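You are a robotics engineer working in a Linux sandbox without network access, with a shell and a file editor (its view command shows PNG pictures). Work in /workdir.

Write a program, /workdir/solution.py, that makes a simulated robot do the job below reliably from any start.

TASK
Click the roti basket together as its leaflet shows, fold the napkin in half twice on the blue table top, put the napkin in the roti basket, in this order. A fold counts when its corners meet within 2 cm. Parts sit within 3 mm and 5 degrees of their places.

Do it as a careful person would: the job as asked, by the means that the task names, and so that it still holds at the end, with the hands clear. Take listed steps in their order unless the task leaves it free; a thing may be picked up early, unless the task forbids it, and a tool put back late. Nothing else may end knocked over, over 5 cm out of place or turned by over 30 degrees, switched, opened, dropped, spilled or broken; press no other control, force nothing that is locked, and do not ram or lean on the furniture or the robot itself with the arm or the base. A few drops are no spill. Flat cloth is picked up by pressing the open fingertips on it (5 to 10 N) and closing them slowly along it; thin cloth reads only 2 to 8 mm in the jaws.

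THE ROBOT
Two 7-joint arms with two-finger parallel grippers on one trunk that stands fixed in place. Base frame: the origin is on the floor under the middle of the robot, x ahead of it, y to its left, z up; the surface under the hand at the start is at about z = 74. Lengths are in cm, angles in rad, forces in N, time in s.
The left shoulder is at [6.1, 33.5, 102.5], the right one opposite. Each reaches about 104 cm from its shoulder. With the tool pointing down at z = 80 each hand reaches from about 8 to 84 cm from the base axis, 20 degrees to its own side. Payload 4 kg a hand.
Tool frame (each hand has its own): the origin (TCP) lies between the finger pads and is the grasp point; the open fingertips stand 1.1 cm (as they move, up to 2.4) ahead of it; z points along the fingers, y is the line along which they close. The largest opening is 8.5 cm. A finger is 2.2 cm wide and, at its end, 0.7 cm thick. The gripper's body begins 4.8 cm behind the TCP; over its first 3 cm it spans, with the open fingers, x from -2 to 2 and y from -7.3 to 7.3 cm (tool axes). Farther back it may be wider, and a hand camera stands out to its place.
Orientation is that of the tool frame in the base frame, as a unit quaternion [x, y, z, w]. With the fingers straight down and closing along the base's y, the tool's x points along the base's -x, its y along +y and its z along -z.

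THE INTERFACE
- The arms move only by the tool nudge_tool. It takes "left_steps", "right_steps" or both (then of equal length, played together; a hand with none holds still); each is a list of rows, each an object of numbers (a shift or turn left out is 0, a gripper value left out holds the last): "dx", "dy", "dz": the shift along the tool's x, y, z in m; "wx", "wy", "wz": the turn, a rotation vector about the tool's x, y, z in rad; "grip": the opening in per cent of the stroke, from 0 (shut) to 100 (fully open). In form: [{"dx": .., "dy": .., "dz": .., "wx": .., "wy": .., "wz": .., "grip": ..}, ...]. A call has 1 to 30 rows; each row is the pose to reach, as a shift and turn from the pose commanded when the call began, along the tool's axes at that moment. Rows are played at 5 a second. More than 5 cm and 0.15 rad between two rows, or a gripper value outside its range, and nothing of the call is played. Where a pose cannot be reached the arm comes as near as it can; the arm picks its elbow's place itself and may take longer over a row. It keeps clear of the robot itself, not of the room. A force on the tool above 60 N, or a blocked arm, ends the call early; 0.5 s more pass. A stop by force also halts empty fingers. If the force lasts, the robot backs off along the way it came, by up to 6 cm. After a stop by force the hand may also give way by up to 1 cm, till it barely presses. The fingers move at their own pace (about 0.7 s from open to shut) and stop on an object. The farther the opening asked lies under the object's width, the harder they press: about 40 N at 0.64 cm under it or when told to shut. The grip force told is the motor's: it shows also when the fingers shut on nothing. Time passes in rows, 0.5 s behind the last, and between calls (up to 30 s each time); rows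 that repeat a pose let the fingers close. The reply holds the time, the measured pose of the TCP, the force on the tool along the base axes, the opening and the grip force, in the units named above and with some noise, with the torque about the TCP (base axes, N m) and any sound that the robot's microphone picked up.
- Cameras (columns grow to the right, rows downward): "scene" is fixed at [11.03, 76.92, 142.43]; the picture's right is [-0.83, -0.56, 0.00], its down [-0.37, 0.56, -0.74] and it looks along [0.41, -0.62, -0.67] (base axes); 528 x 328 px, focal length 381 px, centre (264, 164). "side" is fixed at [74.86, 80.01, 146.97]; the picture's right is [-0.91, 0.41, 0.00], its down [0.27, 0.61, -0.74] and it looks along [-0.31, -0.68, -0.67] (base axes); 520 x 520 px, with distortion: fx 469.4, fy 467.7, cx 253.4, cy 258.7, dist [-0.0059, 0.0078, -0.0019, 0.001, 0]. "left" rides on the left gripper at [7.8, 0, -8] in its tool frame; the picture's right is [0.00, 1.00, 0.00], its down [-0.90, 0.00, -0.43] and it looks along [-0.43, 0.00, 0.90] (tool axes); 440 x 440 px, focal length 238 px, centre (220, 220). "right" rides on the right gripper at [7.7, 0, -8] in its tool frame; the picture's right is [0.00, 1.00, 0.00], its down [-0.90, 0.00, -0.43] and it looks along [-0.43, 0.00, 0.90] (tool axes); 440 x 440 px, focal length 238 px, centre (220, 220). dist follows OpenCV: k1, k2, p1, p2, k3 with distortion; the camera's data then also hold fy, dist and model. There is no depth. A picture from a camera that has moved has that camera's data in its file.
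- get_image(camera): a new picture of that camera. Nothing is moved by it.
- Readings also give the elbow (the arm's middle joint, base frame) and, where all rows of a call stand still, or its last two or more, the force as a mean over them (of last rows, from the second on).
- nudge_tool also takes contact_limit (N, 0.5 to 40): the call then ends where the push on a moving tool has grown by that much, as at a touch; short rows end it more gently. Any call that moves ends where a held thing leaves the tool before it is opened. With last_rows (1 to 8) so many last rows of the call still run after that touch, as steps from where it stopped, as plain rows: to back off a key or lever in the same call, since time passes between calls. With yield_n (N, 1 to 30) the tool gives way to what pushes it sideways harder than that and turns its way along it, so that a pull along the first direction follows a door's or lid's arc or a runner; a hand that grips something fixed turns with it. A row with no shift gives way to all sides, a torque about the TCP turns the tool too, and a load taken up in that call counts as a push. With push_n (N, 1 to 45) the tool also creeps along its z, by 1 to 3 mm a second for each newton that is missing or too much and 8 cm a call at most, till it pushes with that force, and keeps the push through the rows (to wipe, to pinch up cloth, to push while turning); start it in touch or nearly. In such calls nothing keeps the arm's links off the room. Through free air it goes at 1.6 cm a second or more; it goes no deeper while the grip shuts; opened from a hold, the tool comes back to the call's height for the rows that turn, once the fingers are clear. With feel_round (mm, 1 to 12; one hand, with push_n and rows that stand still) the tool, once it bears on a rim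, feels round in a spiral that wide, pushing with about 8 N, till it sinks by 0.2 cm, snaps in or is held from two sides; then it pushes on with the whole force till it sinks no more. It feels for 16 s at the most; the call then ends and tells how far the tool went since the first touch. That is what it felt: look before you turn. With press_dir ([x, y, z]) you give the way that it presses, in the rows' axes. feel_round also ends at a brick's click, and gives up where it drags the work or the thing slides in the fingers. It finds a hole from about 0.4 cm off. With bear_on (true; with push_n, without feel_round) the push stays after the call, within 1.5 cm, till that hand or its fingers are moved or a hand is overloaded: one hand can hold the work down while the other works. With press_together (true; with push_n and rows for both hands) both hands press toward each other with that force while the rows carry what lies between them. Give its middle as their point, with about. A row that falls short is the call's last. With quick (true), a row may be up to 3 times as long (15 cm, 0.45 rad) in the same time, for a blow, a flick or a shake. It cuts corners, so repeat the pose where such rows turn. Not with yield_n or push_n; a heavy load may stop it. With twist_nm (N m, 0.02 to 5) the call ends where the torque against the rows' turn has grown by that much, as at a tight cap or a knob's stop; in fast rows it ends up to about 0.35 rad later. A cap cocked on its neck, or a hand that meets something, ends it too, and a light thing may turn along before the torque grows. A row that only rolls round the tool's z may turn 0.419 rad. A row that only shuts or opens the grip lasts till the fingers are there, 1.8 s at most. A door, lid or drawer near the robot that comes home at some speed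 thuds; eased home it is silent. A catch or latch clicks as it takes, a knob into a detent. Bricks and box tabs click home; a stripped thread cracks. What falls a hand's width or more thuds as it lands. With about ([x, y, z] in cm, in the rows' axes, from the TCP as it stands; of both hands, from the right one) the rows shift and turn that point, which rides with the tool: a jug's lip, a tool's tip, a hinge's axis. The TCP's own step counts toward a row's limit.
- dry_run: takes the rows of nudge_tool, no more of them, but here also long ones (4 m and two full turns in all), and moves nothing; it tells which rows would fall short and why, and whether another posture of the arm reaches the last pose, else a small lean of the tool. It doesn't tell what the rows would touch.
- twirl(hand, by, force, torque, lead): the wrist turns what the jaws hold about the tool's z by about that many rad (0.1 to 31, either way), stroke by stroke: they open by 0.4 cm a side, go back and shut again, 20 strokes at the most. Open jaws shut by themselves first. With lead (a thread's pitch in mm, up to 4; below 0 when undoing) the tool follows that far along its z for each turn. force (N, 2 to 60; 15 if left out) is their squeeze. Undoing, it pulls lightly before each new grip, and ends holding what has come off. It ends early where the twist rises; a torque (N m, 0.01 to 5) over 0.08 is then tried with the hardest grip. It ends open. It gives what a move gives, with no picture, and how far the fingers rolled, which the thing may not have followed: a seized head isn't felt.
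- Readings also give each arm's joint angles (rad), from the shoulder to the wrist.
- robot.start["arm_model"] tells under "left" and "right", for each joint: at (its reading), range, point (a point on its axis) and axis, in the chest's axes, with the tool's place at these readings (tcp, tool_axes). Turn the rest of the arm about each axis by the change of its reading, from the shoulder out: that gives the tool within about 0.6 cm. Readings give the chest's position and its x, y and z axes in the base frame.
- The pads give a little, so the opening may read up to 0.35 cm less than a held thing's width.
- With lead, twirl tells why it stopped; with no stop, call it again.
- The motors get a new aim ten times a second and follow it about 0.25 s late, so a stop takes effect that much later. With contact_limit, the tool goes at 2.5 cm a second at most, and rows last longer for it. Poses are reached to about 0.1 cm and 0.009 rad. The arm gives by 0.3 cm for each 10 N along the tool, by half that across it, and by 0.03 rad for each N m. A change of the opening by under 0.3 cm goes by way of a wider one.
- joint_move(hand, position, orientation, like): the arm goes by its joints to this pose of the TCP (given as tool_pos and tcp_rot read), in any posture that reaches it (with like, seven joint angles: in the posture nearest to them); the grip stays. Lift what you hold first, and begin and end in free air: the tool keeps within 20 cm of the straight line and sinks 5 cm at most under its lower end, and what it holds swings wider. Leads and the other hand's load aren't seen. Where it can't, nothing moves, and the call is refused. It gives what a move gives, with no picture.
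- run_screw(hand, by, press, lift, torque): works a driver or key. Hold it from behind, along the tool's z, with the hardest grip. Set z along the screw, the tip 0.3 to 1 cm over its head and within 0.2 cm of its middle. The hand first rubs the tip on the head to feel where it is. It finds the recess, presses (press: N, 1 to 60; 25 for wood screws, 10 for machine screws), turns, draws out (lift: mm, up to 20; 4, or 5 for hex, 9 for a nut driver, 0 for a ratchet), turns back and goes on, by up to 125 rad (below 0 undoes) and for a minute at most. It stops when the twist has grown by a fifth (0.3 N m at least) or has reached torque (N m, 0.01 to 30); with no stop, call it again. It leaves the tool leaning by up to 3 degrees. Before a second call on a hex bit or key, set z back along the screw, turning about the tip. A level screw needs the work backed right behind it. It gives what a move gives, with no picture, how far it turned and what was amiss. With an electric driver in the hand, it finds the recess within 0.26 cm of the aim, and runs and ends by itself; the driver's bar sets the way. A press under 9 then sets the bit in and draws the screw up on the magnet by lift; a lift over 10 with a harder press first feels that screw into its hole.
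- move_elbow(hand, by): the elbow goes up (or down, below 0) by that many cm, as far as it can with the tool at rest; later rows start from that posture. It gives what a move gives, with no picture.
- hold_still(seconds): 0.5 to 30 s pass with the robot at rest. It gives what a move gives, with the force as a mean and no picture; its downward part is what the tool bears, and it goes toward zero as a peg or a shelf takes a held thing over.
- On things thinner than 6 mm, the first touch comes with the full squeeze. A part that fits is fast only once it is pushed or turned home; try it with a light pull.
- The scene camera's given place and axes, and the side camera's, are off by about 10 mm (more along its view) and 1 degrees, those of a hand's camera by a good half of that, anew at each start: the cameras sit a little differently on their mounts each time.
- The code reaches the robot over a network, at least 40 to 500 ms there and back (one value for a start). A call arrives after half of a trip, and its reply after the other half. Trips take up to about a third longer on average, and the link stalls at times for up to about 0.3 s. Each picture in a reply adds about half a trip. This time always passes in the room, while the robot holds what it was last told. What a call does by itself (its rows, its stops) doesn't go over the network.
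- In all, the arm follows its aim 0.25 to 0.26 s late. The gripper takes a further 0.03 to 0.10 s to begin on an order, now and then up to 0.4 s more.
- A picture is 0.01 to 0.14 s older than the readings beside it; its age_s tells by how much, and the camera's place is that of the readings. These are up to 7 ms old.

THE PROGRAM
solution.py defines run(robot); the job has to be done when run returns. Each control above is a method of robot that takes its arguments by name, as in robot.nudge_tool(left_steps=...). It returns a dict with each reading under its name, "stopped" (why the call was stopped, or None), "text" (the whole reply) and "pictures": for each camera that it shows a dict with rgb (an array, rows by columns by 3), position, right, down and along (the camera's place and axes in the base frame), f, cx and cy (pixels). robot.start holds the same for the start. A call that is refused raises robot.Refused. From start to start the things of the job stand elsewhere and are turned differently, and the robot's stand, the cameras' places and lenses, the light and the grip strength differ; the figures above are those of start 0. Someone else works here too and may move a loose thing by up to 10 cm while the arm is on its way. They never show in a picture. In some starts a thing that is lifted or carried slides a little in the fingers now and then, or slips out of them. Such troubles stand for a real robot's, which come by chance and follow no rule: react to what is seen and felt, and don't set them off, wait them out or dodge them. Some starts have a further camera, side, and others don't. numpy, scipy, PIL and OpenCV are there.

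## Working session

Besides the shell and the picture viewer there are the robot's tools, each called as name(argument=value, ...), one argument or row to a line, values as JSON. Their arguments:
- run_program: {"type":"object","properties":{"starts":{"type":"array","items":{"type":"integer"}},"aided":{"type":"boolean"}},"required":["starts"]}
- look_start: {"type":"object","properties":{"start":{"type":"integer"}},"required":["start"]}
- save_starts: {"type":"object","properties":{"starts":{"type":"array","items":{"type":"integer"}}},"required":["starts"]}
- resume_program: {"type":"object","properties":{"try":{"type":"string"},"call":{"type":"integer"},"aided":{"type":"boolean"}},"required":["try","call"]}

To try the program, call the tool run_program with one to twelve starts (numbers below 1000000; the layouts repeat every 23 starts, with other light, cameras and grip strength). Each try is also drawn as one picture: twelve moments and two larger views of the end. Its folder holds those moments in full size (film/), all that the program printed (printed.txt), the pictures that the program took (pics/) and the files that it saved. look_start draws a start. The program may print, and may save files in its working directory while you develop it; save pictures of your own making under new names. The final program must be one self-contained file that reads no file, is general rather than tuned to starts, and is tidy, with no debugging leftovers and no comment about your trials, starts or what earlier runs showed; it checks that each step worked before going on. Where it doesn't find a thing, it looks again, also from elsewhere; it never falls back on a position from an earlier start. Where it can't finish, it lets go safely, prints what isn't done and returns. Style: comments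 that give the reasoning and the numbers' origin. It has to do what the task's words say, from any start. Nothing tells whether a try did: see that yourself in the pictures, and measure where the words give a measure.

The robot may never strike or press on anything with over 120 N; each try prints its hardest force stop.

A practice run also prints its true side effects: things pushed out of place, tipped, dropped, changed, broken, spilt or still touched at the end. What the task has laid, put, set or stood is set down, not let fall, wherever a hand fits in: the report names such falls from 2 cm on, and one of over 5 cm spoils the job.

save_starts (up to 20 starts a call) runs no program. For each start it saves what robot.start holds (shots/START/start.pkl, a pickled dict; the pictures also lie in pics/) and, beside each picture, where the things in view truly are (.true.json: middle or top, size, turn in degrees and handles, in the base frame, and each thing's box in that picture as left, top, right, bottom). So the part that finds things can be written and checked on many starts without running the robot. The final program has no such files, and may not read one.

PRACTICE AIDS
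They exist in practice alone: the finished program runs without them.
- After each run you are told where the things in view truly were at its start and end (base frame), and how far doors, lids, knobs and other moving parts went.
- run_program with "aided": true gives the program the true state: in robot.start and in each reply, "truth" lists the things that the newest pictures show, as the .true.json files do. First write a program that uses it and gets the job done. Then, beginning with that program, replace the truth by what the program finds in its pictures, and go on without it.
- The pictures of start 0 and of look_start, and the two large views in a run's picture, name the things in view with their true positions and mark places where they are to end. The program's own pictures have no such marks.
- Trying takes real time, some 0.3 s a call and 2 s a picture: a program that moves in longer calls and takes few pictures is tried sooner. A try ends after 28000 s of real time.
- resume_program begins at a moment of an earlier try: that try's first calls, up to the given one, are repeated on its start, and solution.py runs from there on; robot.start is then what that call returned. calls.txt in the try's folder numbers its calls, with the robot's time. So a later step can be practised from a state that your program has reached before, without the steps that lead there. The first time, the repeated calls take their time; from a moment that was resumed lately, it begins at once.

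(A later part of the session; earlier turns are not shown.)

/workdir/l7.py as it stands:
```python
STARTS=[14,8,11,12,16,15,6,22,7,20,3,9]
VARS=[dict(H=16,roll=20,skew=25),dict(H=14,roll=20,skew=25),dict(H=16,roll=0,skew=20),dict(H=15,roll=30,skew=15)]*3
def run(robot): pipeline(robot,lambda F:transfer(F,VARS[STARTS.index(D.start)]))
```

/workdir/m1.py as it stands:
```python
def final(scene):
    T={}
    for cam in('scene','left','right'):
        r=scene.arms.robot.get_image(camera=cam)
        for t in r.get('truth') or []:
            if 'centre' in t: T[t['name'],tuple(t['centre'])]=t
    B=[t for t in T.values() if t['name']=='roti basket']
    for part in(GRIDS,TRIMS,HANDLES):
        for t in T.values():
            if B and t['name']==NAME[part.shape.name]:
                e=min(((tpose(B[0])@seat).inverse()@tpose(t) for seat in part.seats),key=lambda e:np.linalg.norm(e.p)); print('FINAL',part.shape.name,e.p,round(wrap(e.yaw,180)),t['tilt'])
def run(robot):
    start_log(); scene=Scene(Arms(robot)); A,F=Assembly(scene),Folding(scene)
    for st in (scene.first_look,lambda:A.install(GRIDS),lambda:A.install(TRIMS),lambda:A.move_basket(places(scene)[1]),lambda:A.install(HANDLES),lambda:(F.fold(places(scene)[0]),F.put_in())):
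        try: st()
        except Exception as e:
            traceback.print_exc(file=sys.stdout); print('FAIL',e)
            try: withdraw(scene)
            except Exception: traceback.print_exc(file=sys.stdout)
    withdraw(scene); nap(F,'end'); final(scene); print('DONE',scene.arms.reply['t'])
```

```bash
cd /workdir && sed -n '/^def scoop/,/^def [a-z]*(/p' cbase.py | head -24; cat c9.py; for d in $(ls -d runs/025_start* | head -5); do echo "# $d"; grep -v '^  \|^RES' $d/log.txt 2>/dev/null | cut -c1-112 | tail -7; done
```

```text
def scoop(a,h,e,inw,th,b,o=1.0,F=6,pin=1):
    """e: point on the nose; inw: direction into the cloth"""
    W=(b+o)/np.cos(np.radians(th)); Rr=down(wrap(azimuth(inw)-90,180),th,azimuth(inw)); c=Rr[:,1]*np.sign(Rr[:,1]@inw)
    tip=lambda w:np.interp(w/STROKE*100,[20,35,60,100],[2.42,2.35,2.06,1.08])
    def at(w,adv,z): return Pose(at_height(e,74+z+0.7*np.sin(np.radians(th)))+inw*(adv-o)+c*w/2,Rr).backed(tip(w))
    a.move(h,at(W,0,7),grip=W); a.move(h,at(W,0,1.2),step=2)
    a.nudge(**{h+'_steps':[{}]*8},push_n=F)
    P0=at(W,0,0); ws=list(np.linspace(W,0,int(W/0.34)+1))+[0]*4; rows=[]
    for w,w2 in zip([W]+ws[:-1],ws):
        q=P0.local(at(w2,(W-w2)*np.cos(np.radians(th))*pin,0).p-(tip(W)-tip(w2))*Rr[:,2]*0)
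        rows.append({'grip':100*w/STROKE,'dy':q[1]/100,'dz':q[2]/100})
    a.nudge(**{h+'_steps':rows},push_n=F); say(a,'pinched',h)
    return a.pose(h)
def twofold(a,O,end=180,ins=3,flatten=True,dr=0):
def main(robot,k):
    a=Arms(robot); O=np.array([41,3,74.]); u,d,R0,r=start_fold(a,O); h='right'
    def at(t,z,dr=0,sp=0): return tips_at(O+turn(UP,t)@(-u)*(np.sqrt(r*r-max(0,z-1.6)**2)+dr)+z*UP,turn(UP,t+sp)@R0)
    def go(*K,n=5,**kw):
        K=[np.r_[x,0,0][:4] for x in K]
        a.play({h:[at(*(k0+f*(k1-k0))) for k0,k1 in zip(K,K[1:]) for f in np.linspace(0,1,2+int(max(abs(k1[0]-k0[0])/n,abs(k1[1]-k0[1])/(n/4),abs(k1[2]-k0[2])/0.5,abs(k1[3]-k0[3])/7)))[1:]]},**kw)
    E=(180,1.6)
    POST=[[(192,2),E],[(205,3),(190,2),E],[(180,7),E],[(180,10.5),(180,7),E],[(160,6),(140,9),(160,6),E],[(155,2.5),E],[(180,1.6,3),(180,1.6,0)],
          [(180,1.6,0,35),(180,1.6,0,-35),E],[(180,6),(180,2),(180,6),(180,2),(180,6),E],[(195,7),(185,4),E],[(180,4,-4),E],[(150,11),(165,8),E]]
    for rep in range(3):
        j=(k+4*rep)%12
        go((0,0.7),(15,4),(45,6),(135,6),(165,4),E,n=6); c1=nap(a,f'a{rep}')
        if j==8: a.play({h:[at(180,z) for z in (5,1.6,5,1.6,5,1.6,5,1.6,1.6)]})
        else: go(E,*POST[j])
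        c2=nap(a,f'b{rep}'); print('RES',j,k,rep,*c1.ravel(),*c2.ravel())
        if rep<2: go(E,(165,4),(135,6),(45,6),(15,4),(0,1),(-10,1),(0,0.7),n=7)
    release(a,[h],d); c1=nap(a,'f2'); a.move(h,Pose(O-d*8+12*UP,down(0)),grip=0)
    F=down(0); N=O-d*10; j=12+k%4
    def line(*K,**kw): a.move(h,*[tips_at(p,F) for p in K],step=0.8,**kw)
    if j==12: line(N-3*u+4*UP,N-3*u+1.5*UP,N+4*u+1.3*UP,N+4*u+5*UP)
    if j==13: line(N-3*u+4*UP,N-3*u+1.0*UP,N+2*u+0.9*UP,N+2*u+5*UP)
    if j==14:
        line(N+9*u+4*UP,N+9*u+1.5*UP); a.nudge(right_steps=[{}]*8,push_n=2); P=a.pose(h)
        a.play({h:[P.shifted((u+d)*1.3*f) for f in np.linspace(0.1,1,8)]},push_n=2); a.move(h,a.pose(h).shifted(5*UP))
    if j==15: line(N+1*u+5*UP,N+1*u+0.6*UP,N+1*u+5*UP)
    c2=nap(a,'f2b'); print('RES',j,k,3,*c1.ravel(),*c2.ravel())
    K=np.array(tru(a,'napkin')[0]['corners']); nose=np.sort((K-O)@u)[:2].mean(); print('K',K.tolist(),nose)
    th=(0,12,30)[k%3]; b=(3,4.5)[k//3%2]; H=(7,9)[k//6]
    P=scoop(a,h,O-d*5.5+nose*u,u,th,b); nap(a,'pin3'); t0=P.point([0,0,TIP]); op=a.opening(h)
    Bk=flat(50.5,-26.1,-97); w=Bk.R[:,0]; T=lambda s,z,th:tips_at(Bk.point([s,0,z]),down(-7,th,83))
    a.move(h,P.shifted(3*UP-2*u),T(-18,H-1,th),T(-12,H,th),step=1.2); nap(a,'rim3')
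    a.move(h,T(-4,H-0.5,th/2),T(2,5,0),T(6,2.5,0),step=1.2); nap(a,'laid3')
    a.move(h,T(6,2.5,0),T(6,2.5,0),grip=2.5); a.move(h,T(7,5,0),T(7,12,0),step=1); c3=nap(a,'f3'); shot(a,h,'f3r')
    print('RES',100+th+b/10,H,op,*c2.ravel(),*c3.ravel())
# runs/025_start120
f2b [[50.3, 20.0, 74.1], [46.2, 21.5, 74.3], [44.3, 22.4, 74.1], [48.5, 19.9, 74.2]] 78.1 0.28 d [1.81 2.11 4.37
K [[35.6, 17.7, 75.3], [38.4, 3.0, 74.6], [52.4, 6.7, 74.9], [50.3, 20.0, 74.1]] 1.6446032658093575
pinched r 140.8 [46.45, 9.17, 76.56] F [1.4, -1.8, 5.7] op 0.32 35.3 q [ 0.15  1.02 -0.71  1.69  0.35  0.33 -0.7
pin3 [[49.0, 23.2, 74.1], [45.1, 24.2, 74.3], [43.0, 25.0, 74.1], [47.2, 22.9, 74.2]] 78.4 0.27 d [1.83 2.26 4.0
rim3 [[57.1, -4.6, 74.1], [54.0, -3.5, 74.3], [52.3, -2.2, 74.1], [55.5, -5.0, 74.2]] 82.9 0.23 d [1.65 2.15 3.3
laid3 [[57.1, -22.2, 74.5], [54.6, -20.6, 74.6], [53.1, -18.9, 74.5], [55.4, -22.4, 74.6]] 79.7 0.24 d [1.71 2.2
f3 [[57.2, -22.0, 74.5], [54.6, -20.4, 74.7], [53.1, -18.8, 74.5], [55.5, -22.2, 74.6]] 78.6 0.28 d [1.71 2.2  3
# runs/025_start143
f2b [[52.2, 18.8, 74.1], [49.8, 19.9, 74.3], [48.3, 21.1, 74.1], [51.5, 18.5, 74.2]] 77.3 0.28 d [0.77 1.93 2.65
K [[37.0, 17.8, 74.4], [38.8, 3.4, 74.3], [53.8, 5.4, 74.3], [52.2, 18.8, 74.1]] 1.1534760719787336
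pinched r 154.2 [46.42, 7.54, 76.65] F [-0.1, -2.4, 7.1] op 0.41 11.9 q [ 0.56  0.97 -0.44  1.35  0.45  0.92 -1.
pin3 [[51.8, 19.5, 74.1], [49.4, 20.1, 74.3], [47.9, 21.5, 74.1], [51.1, 19.2, 74.2]] 77.0 0.26 d [0.77 2.06 2.4
rim3 [[58.7, -7.1, 74.1], [56.2, -7.8, 74.3], [55.3, -5.9, 74.1], [58.0, -7.7, 74.2]] 85.0 0.17 d [0.93 2.11 2.6
laid3 [[58.2, -20.9, 74.5], [55.3, -21.5, 74.8], [54.8, -19.8, 74.5], [57.5, -21.6, 74.6]] 78.5 0.25 d [0.99 1.8
f3 [[58.2, -20.8, 74.5], [55.3, -21.3, 74.8], [54.8, -19.7, 74.5], [57.5, -21.5, 74.6]] 78.0 0.27 d [0.99 1.7  2
# runs/025_start166
f2b [[53.4, 17.1, 74.1], [44.5, 17.1, 74.4], [43.8, 17.6, 74.1], [52.3, 16.9, 74.2]] 77.2 0.26 d [1.12 0.91 8.91
K [[38.0, 3.3, 74.4], [53.1, 3.9, 74.5], [53.4, 17.1, 74.1], [38.8, 18.3, 75.1]] 0.3965474499080466
pinched r 144.3 [46.35, 6.43, 76.62] F [0.7, -0.8, 5.9] op 0.85 20.6 q [ 0.36  0.93 -0.55  1.56  0.45  0.64 -0.9
pin3 [[52.9, 18.9, 74.1], [44.8, 17.5, 74.5], [43.9, 18.1, 74.2], [51.8, 18.7, 74.2]] 76.6 0.23 d [1.12 1.12 8.2
rim3 [[60.4, -9.4, 74.1], [52.3, -8.6, 74.3], [51.3, -7.9, 74.1], [59.2, -9.2, 74.2]] 85.6 0.15 d [1.22 1.24 8.1
laid3 [[59.0, -23.3, 74.5], [51.6, -22.1, 75.0], [50.2, -21.1, 74.5], [57.6, -22.7, 74.6]] 79.4 0.21 d [1.53 1.7
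f3 [[59.0, -23.2, 74.5], [51.6, -22.1, 74.9], [50.2, -21.0, 74.6], [57.6, -22.6, 74.6]] 77.3 0.25 d [1.53 1.81 7
# runs/025_start189
f2b [[51.7, 19.2, 74.1], [53.4, 17.5, 74.4], [52.0, 19.0, 74.2], [50.9, 18.8, 74.2]] 76.9 0.27 d [0.9  2.06 2.42
K [[36.8, 16.4, 74.1], [38.6, 3.4, 74.7], [53.7, 5.5, 75.5], [52.0, 19.0, 74.2]] 1.2189520196632113
pinched r 149.2 [46.44, 7.05, 76.76] F [1.2, 0.1, 6.7] op 0.37 26.2 q [ 0.1   1.   -0.72  1.74  0.38  0.3  -0.76
pin3 [[51.2, 21.4, 74.1], [52.7, 19.4, 74.4], [51.5, 21.2, 74.2], [50.5, 21.0, 74.2]] 77.1 0.26 d [0.81 2.17 2.5
rim3 [[58.3, -6.5, 74.1], [59.1, -9.4, 74.4], [58.1, -7.5, 74.2], [57.5, -7.2, 74.2]] 85.2 0.17 d [1.07 2.16 3.0
laid3 [[57.4, -20.4, 74.5], [57.6, -23.1, 75.0], [56.6, -21.4, 74.6], [56.4, -21.1, 74.6]] 79.0 0.23 d [1.22 2.0
f3 [[57.4, -20.4, 74.5], [57.6, -23.1, 75.0], [56.6, -21.4, 74.6], [56.4, -21.1, 74.6]] 76.9 0.26 d [1.22 2.01 2
# runs/025_start212
f2b [[53.1, 18.5, 74.1], [53.5, 18.2, 74.4], [51.9, 19.7, 74.1], [52.1, 18.2, 74.2]] 76.6 0.28 d [1.05 2.21 0.58
K [[38.7, 18.2, 75.1], [38.9, 3.6, 74.5], [54.0, 5.0, 74.1], [51.9, 19.7, 74.1]] 1.0466482708664744
pinched r 142.2 [46.46, 8.87, 76.67] F [0.3, -0.8, 5.2] op 0.31 36.2 q [ 0.58  0.99 -0.45  1.31  0.47  0.95 -1.0
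pin3 [[51.4, 19.7, 74.1], [51.5, 18.9, 74.4], [50.0, 20.4, 74.1], [50.4, 19.1, 74.2]] 78.3 0.21 d [1.17 2.14 0.8
rim3 [[56.9, -8.0, 74.1], [58.0, -10.9, 74.3], [56.8, -9.3, 74.2], [56.8, -10.6, 74.2]] 86.9 0.12 d [2.6  2.   3
laid3 [[56.5, -20.8, 74.5], [57.3, -24.1, 75.3], [56.1, -22.5, 74.6], [56.2, -23.9, 74.8]] 80.2 0.21 d [3.13 2.1
f3 [[56.5, -20.7, 74.5], [57.3, -23.9, 75.1], [56.1, -22.4, 74.6], [56.2, -23.8, 74.6]] 77.8 0.25 d [3.12 1.98 3
```

```bash
cd /workdir && cat c14.py c15.py; for d in $(ls -d runs/030_start* | head -4); do echo "# $d"; grep -v '^  \|^RES' $d/log.txt 2>/dev/null | cut -c1-112 | tail -6; done
```

```text
def main(robot,k):
    a=Arms(robot); h,g='right','left'
    O=np.array([39,8,74.]); W=4.2; ins=(3,1.5)[k//2%2]; V=k//4; end=(172,176)[k%2]
    a.unwind('left',Pose([48,24,92],down(60))); a.unwind('right',Pose([48,-12,92],down(-60)))
    A,B,C,D=nap(a)
    ml,mr=(A+D)/2,(B+C)/2; u=unit(at_height(ml-mr,0)); yaw=azimuth(u); d=np.cross(UP,u)
    S={'left':tips_at(ml-ins*u,down(yaw)),'right':tips_at(mr+ins*u,down(yaw+180))}
    a.move_both({h:S[h].shifted(5*UP) for h in S},grip=W)
    pinch(a,S,W,n=12); a.nudge(left_steps=[{}]*2,right_steps=[{}]*2)
    lay(a,S,d,O,[(0,17,0),(21,0.6,0)]); release(a,[g],d)
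    a.move(g,Pose([42,44,94],down(80))); c1=nap(a,'f1')
    R0=S[h].R; r=np.linalg.norm(ml-mr)/2-ins
    def at(t,z): return tips_at(O+turn(UP,t)@(-u)*(np.sqrt(r*r-max(0,z-1.6)**2))+z*UP,turn(UP,t)@R0)
    def go(*K,n=6): a.play({h:[at(*(np.array(k0)+f*(np.array(k1)-k0))) for k0,k1 in zip(K,K[1:]) for f in np.linspace(0,1,2+int(max(abs(k1[0]-k0[0])/n,abs(k1[1]-k0[1])/(n/4))))[1:]]})
    E=(end,1.6); CONE=[(0,0.7),(15,4),(45,6),(135,6),(162,4),E]
    go(*CONE); c2=nap(a,'a0'); print('RES',0,ins,end,k,*c1.ravel(),*c2.ravel())
    M=at(*E).point([0,0,TIP]); R=at(*E).R
    T=lambda s,z,t=0,w=0:tips_at(at_height(M,74+z)+d*s+w*u,turn(np.cross(UP,-d),-t)@R)
    a.move(h,T(0,1.6),T(0,1.6),grip=1.5); a.move(h,T(0.5,3),T(1,6),step=0.8)
    a.move(h,T(-1,5),grip=0); a.move(h,T(-0.5,2.5),T(1.3,1.0),step=0.6); a.nudge(right_steps=[{}]*8,push_n=3)
    P=a.pose(h); a.play({h:[P.shifted(d*f) for f in np.linspace(0.2,1.2,6)]},push_n=2)
    a.move(h,a.pose(h).shifted(6*UP),step=1.5); c4=nap(a,'pr'); print('RES',1,ins,end,k,*c2.ravel(),*c4.ravel())
    a.move(h,Pose(O-d*2+22*UP,down(0))); shot(a,h,'over')
    K=np.array(tru(a,'napkin')[0]['corners']); nose=np.sort((K-O)@u)[:2].mean(); print('K',K.tolist(),nose)
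    th=(12,12,25)[V]; b=(4.5,3,3)[V]
    P=scoop(a,h,O-d*5.5+nose*u,u,th,b); op=a.opening(h); c5=nap(a,'pin3'); print('RES',2,V,op,k,*c4.ravel(),*c5.ravel())
    Bk=flat(50.5,-26.1,-97); H=7; T=lambda s,z,th:tips_at(Bk.point([s,0,z]),down(-7,th,83))
    a.move(h,P.shifted(3*UP-2*u),T(-18,H-1,th),T(-12,H,th),step=1.2)
    a.move(h,T(-4,H-0.5,th/2),T(2,5,0),T(6,2.5,0),step=1.2); c5=nap(a,'laid3')
    a.move(h,T(6,2.5,0),T(6,2.5,0),grip=2.5); a.move(h,T(6,5,0),T(6,12,0),step=1); c6=nap(a,'f3'); shot(a,h,'f3r')
    print('RES',3,V,op,k,*c5.ravel(),*c6.ravel())
    a.move(h,T(7.5,7,0),grip=0); a.move(h,T(7.5,3.5,0),T(4.5,2.0,0),T(3.0,1.8,0),T(3,8,0),step=0.6); c7=nap(a,'f4')
    print('RES',4,V,op,k,*c6.ravel(),*c7.ravel())
def main(robot,k):
    a=Arms(robot); h='right'; V=k//2; O=np.array([39,8,74.])
    u,d,c4=twofold(a,O,end=(179,181)[k%2])
    K=np.array(tru(a,'napkin')[0]['corners']); nose=np.sort((K-O)@u)[:2].mean(); print('K',K.tolist(),nose)
    O=O+nose*u+d*((c4[0]-O)@d+12.6)
    e,inw,th,b={0:(O-5.5*d,u,5,3.3),1:(O-5.5*d,u,12,3),2:(O+1.0*d+0.3*u,unit(u-d),10,4.2),3:(O-9.5*d,u,12,3.5),4:(O-5.5*d,u,12,3.5),5:(O+2*d+7*u,-d,12,4)}[V]
    if V==1:
        Q=tips_at(O+12*u-5.5*d+1.2*UP,down(90,-20)); a.move('left',Q.shifted(5*UP),grip=0); a.move('left',Q); a.nudge(left_steps=[{}]*8,push_n=6,bear_on=True)
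    P=scoop(a,h,e,inw,th,b); op=a.opening(h)
    if V==1: a.move('left',Q.shifted(5*UP),Pose([42,44,94],down(80)))
    c5=nap(a,'pin3'); print('RES',1,V,op,k,*c4.ravel(),*c5.ravel())
    Bk=flat(50.5,-26.1,-97); H=7
    T=lambda s,w,z,th,y=0:tips_at(Bk.point([s,w,z]),down(-7+y,th,83+y))
    if V==2: K1=[T(-19,-2,H-1,th,-10),T(-12,1,H,th,5),T(-4,1,H,th/2,-10)]; K2=[T(2,-2.5,5,0,-35),T(6.5,-6.5,2.5,0,-45)]
    elif V==5: K1=[T(-28,-14,4,th,-50),T(-18,-4,H-1,th,-20),T(-12,0,H,th),T(-4,0,H-0.5,th/2)]; K2=[T(2,0,5,0),T(6,0,2.5,0)]
    elif V==4: K1=[T(-18,0,H-1,0),T(-12,0,H,-15),T(-4,0,H-0.5,-30)]; K2=[T(2,0,5,-40),T(6,0,2.5,-40)]
    else:
        w=3*(V==3); K1=[T(-18,w,H-1,th),T(-12,w,H,th),T(-4,w,H-0.5,th/2)]; K2=[T(2,w,5,0),T(6,w,2.5,0)]
    a.move(h,P.shifted(3*UP-2*inw),*K1[:-2],step=1.2); c6=nap(a,'lift3'); print('RES',2,V,op,k,*c5.ravel(),*c6.ravel())
    a.move(h,*K1[-2:],step=1.2); c7=nap(a,'rim3')
    a.move(h,*K2,step=1.2); c8=nap(a,'laid3')
    a.move(h,K2[-1],K2[-1],grip=2.5); a.move(h,K2[-1].backed(3),T(4,0,15,0),step=1); c9=nap(a,'f3'); shot(a,h,'f3r')
    print('RES',3,V,op,k,*c4.ravel(),*c9.ravel())
# runs/030_start120
K [[35.8, 23.2, 75.3], [37.5, 8.7, 75.7], [52.4, 10.1, 75.4], [49.8, 24.8, 74.2]] 1.1234255931496275
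pinched r 94.5 [44.29, 12.07, 76.47] F [0.0, -2.7, 4.7] op 0.26 32.0 q [ 0.52  0.95 -0.48  1.46  0.37  0.67 -1.0
pin3 [[49.6, 25.6, 74.1], [50.6, 23.3, 74.4], [49.7, 25.2, 74.2], [49.7, 24.9, 74.1]] 76.8 0.24 d [0.71 2.11 2.5
laid3 [[58.8, -20.7, 74.5], [57.9, -23.5, 75.0], [57.8, -21.8, 74.7], [58.2, -21.7, 74.6]] 79.2 0.24 d [1.17 1.7
f3 [[58.8, -20.7, 74.5], [58.0, -23.4, 75.0], [57.8, -21.8, 74.7], [58.2, -21.7, 74.6]] 76.8 0.28 d [1.17 1.64 2
f4 [[58.8, -20.7, 74.5], [58.0, -23.4, 75.0], [57.8, -21.8, 74.7], [58.2, -21.7, 74.6]] 76.8 0.28 d [1.17 1.64 2
# runs/030_start143
K [[35.3, 21.8, 74.6], [38.2, 9.2, 74.9], [52.5, 9.6, 74.1], [51.4, 24.0, 74.1]] 1.104932990793255
pinched r 101.5 [44.39, 12.26, 76.52] F [0.0, -1.0, 4.8] op 0.43 3.5 q [ 0.53  0.95 -0.47  1.46  0.37  0.67 -1.0
pin3 [[49.7, 25.8, 74.1], [51.4, 23.4, 74.4], [50.9, 25.1, 74.2], [49.4, 25.4, 74.2]] 77.1 0.26 d [0.51 1.78 2.9
laid3 [[58.9, -21.1, 74.5], [58.5, -23.6, 75.0], [58.5, -22.0, 74.6], [58.1, -21.5, 74.6]] 79.4 0.23 d [0.9  1.6
f3 [[58.9, -21.1, 74.5], [58.5, -23.6, 75.0], [58.5, -22.0, 74.7], [58.1, -21.5, 74.6]] 77.3 0.27 d [0.9  1.63 2
f4 [[58.9, -21.1, 74.5], [58.5, -23.6, 75.0], [58.5, -22.0, 74.7], [58.1, -21.5, 74.6]] 77.3 0.27 d [0.9  1.63 2
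# runs/030_start166
K [[35.9, 23.5, 74.8], [37.2, 8.9, 74.3], [52.3, 9.9, 74.9], [50.3, 24.8, 74.3]] 1.1422515031184322
pinched r 96.3 [44.35, 12.44, 76.52] F [0.1, -2.1, 6.1] op 0.25 44.0 q [ 0.52  0.96 -0.48  1.46  0.38  0.67 -1.0
pin3 [[49.8, 25.8, 74.1], [50.8, 23.7, 74.5], [50.1, 25.4, 74.3], [49.5, 25.3, 74.2]] 76.9 0.24 d [0.59 1.85 2.3
laid3 [[58.8, -20.8, 74.5], [58.2, -23.6, 75.0], [57.8, -22.0, 74.7], [58.1, -22.1, 74.6]] 79.5 0.23 d [1.48 1.6
f3 [[58.9, -20.8, 74.5], [58.2, -23.6, 75.0], [57.8, -22.0, 74.7], [58.1, -22.0, 74.6]] 77.2 0.27 d [1.45 1.68 2
f4 [[58.9, -20.8, 74.5], [58.2, -23.6, 75.0], [57.8, -22.0, 74.7], [58.1, -22.0, 74.6]] 77.2 0.27 d [1.45 1.68 2
# runs/030_start189
K [[35.3, 21.9, 74.5], [38.0, 8.7, 76.0], [52.3, 9.4, 74.1], [50.2, 24.5, 74.1]] 0.7747660357978579
pinched r 105.6 [44.17, 11.57, 76.63] F [-0.7, -2.7, 5.9] op 1.06 32.1 q [ 0.34  0.94 -0.56  1.65  0.24  0.37 -0
pin3 [[49.8, 26.6, 74.1], [51.4, 23.5, 74.4], [50.8, 25.3, 74.2], [49.4, 26.1, 74.2]] 76.6 0.26 d [0.65 1.91 3.5
laid3 [[58.7, -19.9, 74.5], [59.6, -25.9, 75.6], [58.9, -22.4, 74.6], [57.8, -20.6, 74.6]] 79.4 0.25 d [1.14 3.7
f3 [[58.7, -19.9, 74.5], [59.6, -25.8, 75.5], [58.9, -22.3, 74.6], [57.8, -20.6, 74.6]] 77.2 0.29 d [1.14 3.68 6
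f4 [[58.7, -19.9, 74.5], [59.6, -25.8, 75.5], [58.9, -22.3, 74.6], [57.8, -20.6, 74.6]] 77.2 0.29 d [1.14 3.68 6
```

```bash
cd /workdir; ls; wc -l p*.py lab.py tr.py l7.py dev2.py m1.py; cat build.sh S L
```

```text
L
S
_m.py
a.png
a1.py
a2.py
base.py
build.sh
c1.py
c10.py
c11.py
c12.py
c13.py
c14.py
c15.py
c16.py
c17.py
c2.py
c3.py
c4.py
c5.py
c6.py
c7.py
c8.py
c9.py
cal.py
caltest.py
cbase.py
cl.py
crop.py
dev.py
dev2.py
l1.py
l2.py
l3.py
l4.py
l5.py
l6.py
l7.py
lab.py
last.sh
lg.py
m1.py
mm.py
mock.py
mocka.py
mockb.py
mont.py
nl.py
old
p1_motion.py
p2_old.py.txt
p2_vision.py
p3_scene.py
p4_basket.py
p5_cloth.py
p5_old.txt
p6_main.py
pics
pin.py
q22.txt
q7.txt
r8.py
r9.py
runs
shots
solution.py
start0
t1.py
t2.py
t20.py
t21.py
t22.py
t23.py
t24.py
t25.py
t26.py
t3.py
t30.py
t4.py
t40.py
t41.py
t42.py
t43.py
t5.py
t6.py
tab.py
tmp.png
tr.py
trm.py
v
v.png
vt.py
vu.py
  296 p1_motion.py
  445 p2_vision.py
  223 p3_scene.py
  418 p4_basket.py
  238 p5_cloth.py
   48 p6_main.py
   15 pin.py
   31 lab.py
   40 tr.py
    3 l7.py
  105 dev2.py
   20 m1.py
 1882 total
#!/bin/sh
# build.sh [dev main]: without arguments the final program
cd /workdir
if [ -n "$1" ]; then cat p1_*.py p2_*.py p3_*.py p4_*.py $(ls p5_*.py 2>/dev/null) p6_*.py dev2.py $1 > solution.py
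else cat p[1-6]_*.py | grep -v '#DEV' > solution.py; fi
python -c "compile(open('solution.py').read(),'s','exec')" && wc -l solution.py
#!/bin/sh
# S RUN [starts]: cloth summary
r=$1; shift; [ -z "$1" ] && set -- $(ls -d runs/${r}_start* | sed 's/.*start//' | sort -n)
for s in "$@"; do echo "# $s $(grep -h '^VAR' runs/${r}_start$s/log.txt | tr -d "'{}") $(grep -h '^NAP pinch' runs/${r}_start$s/log.txt | head -1 | sed 's/.*top/top/; s/\(d \[[ 0-9.]\{11\}\).*op/\1] op/')"; grep -h '^FAIL\|^ST\|^TR\|looking again' runs/${r}_start$s/log.txt | sed 's/ z \[.*\] / /; s/ op .*//; s/  */ /g' | cut -c1-100; done
#!/bin/sh
r=$1; shift
for s in "$@"; do echo "#### $s"; sed 's/np.float64//g; s/stopped in row/S/; s/ \[\]$//' runs/${r}_start$s/log.txt | grep -v '^  File\|^    [a-z~^]\|^Trace' | cut -c1-${W:-170}; done
```

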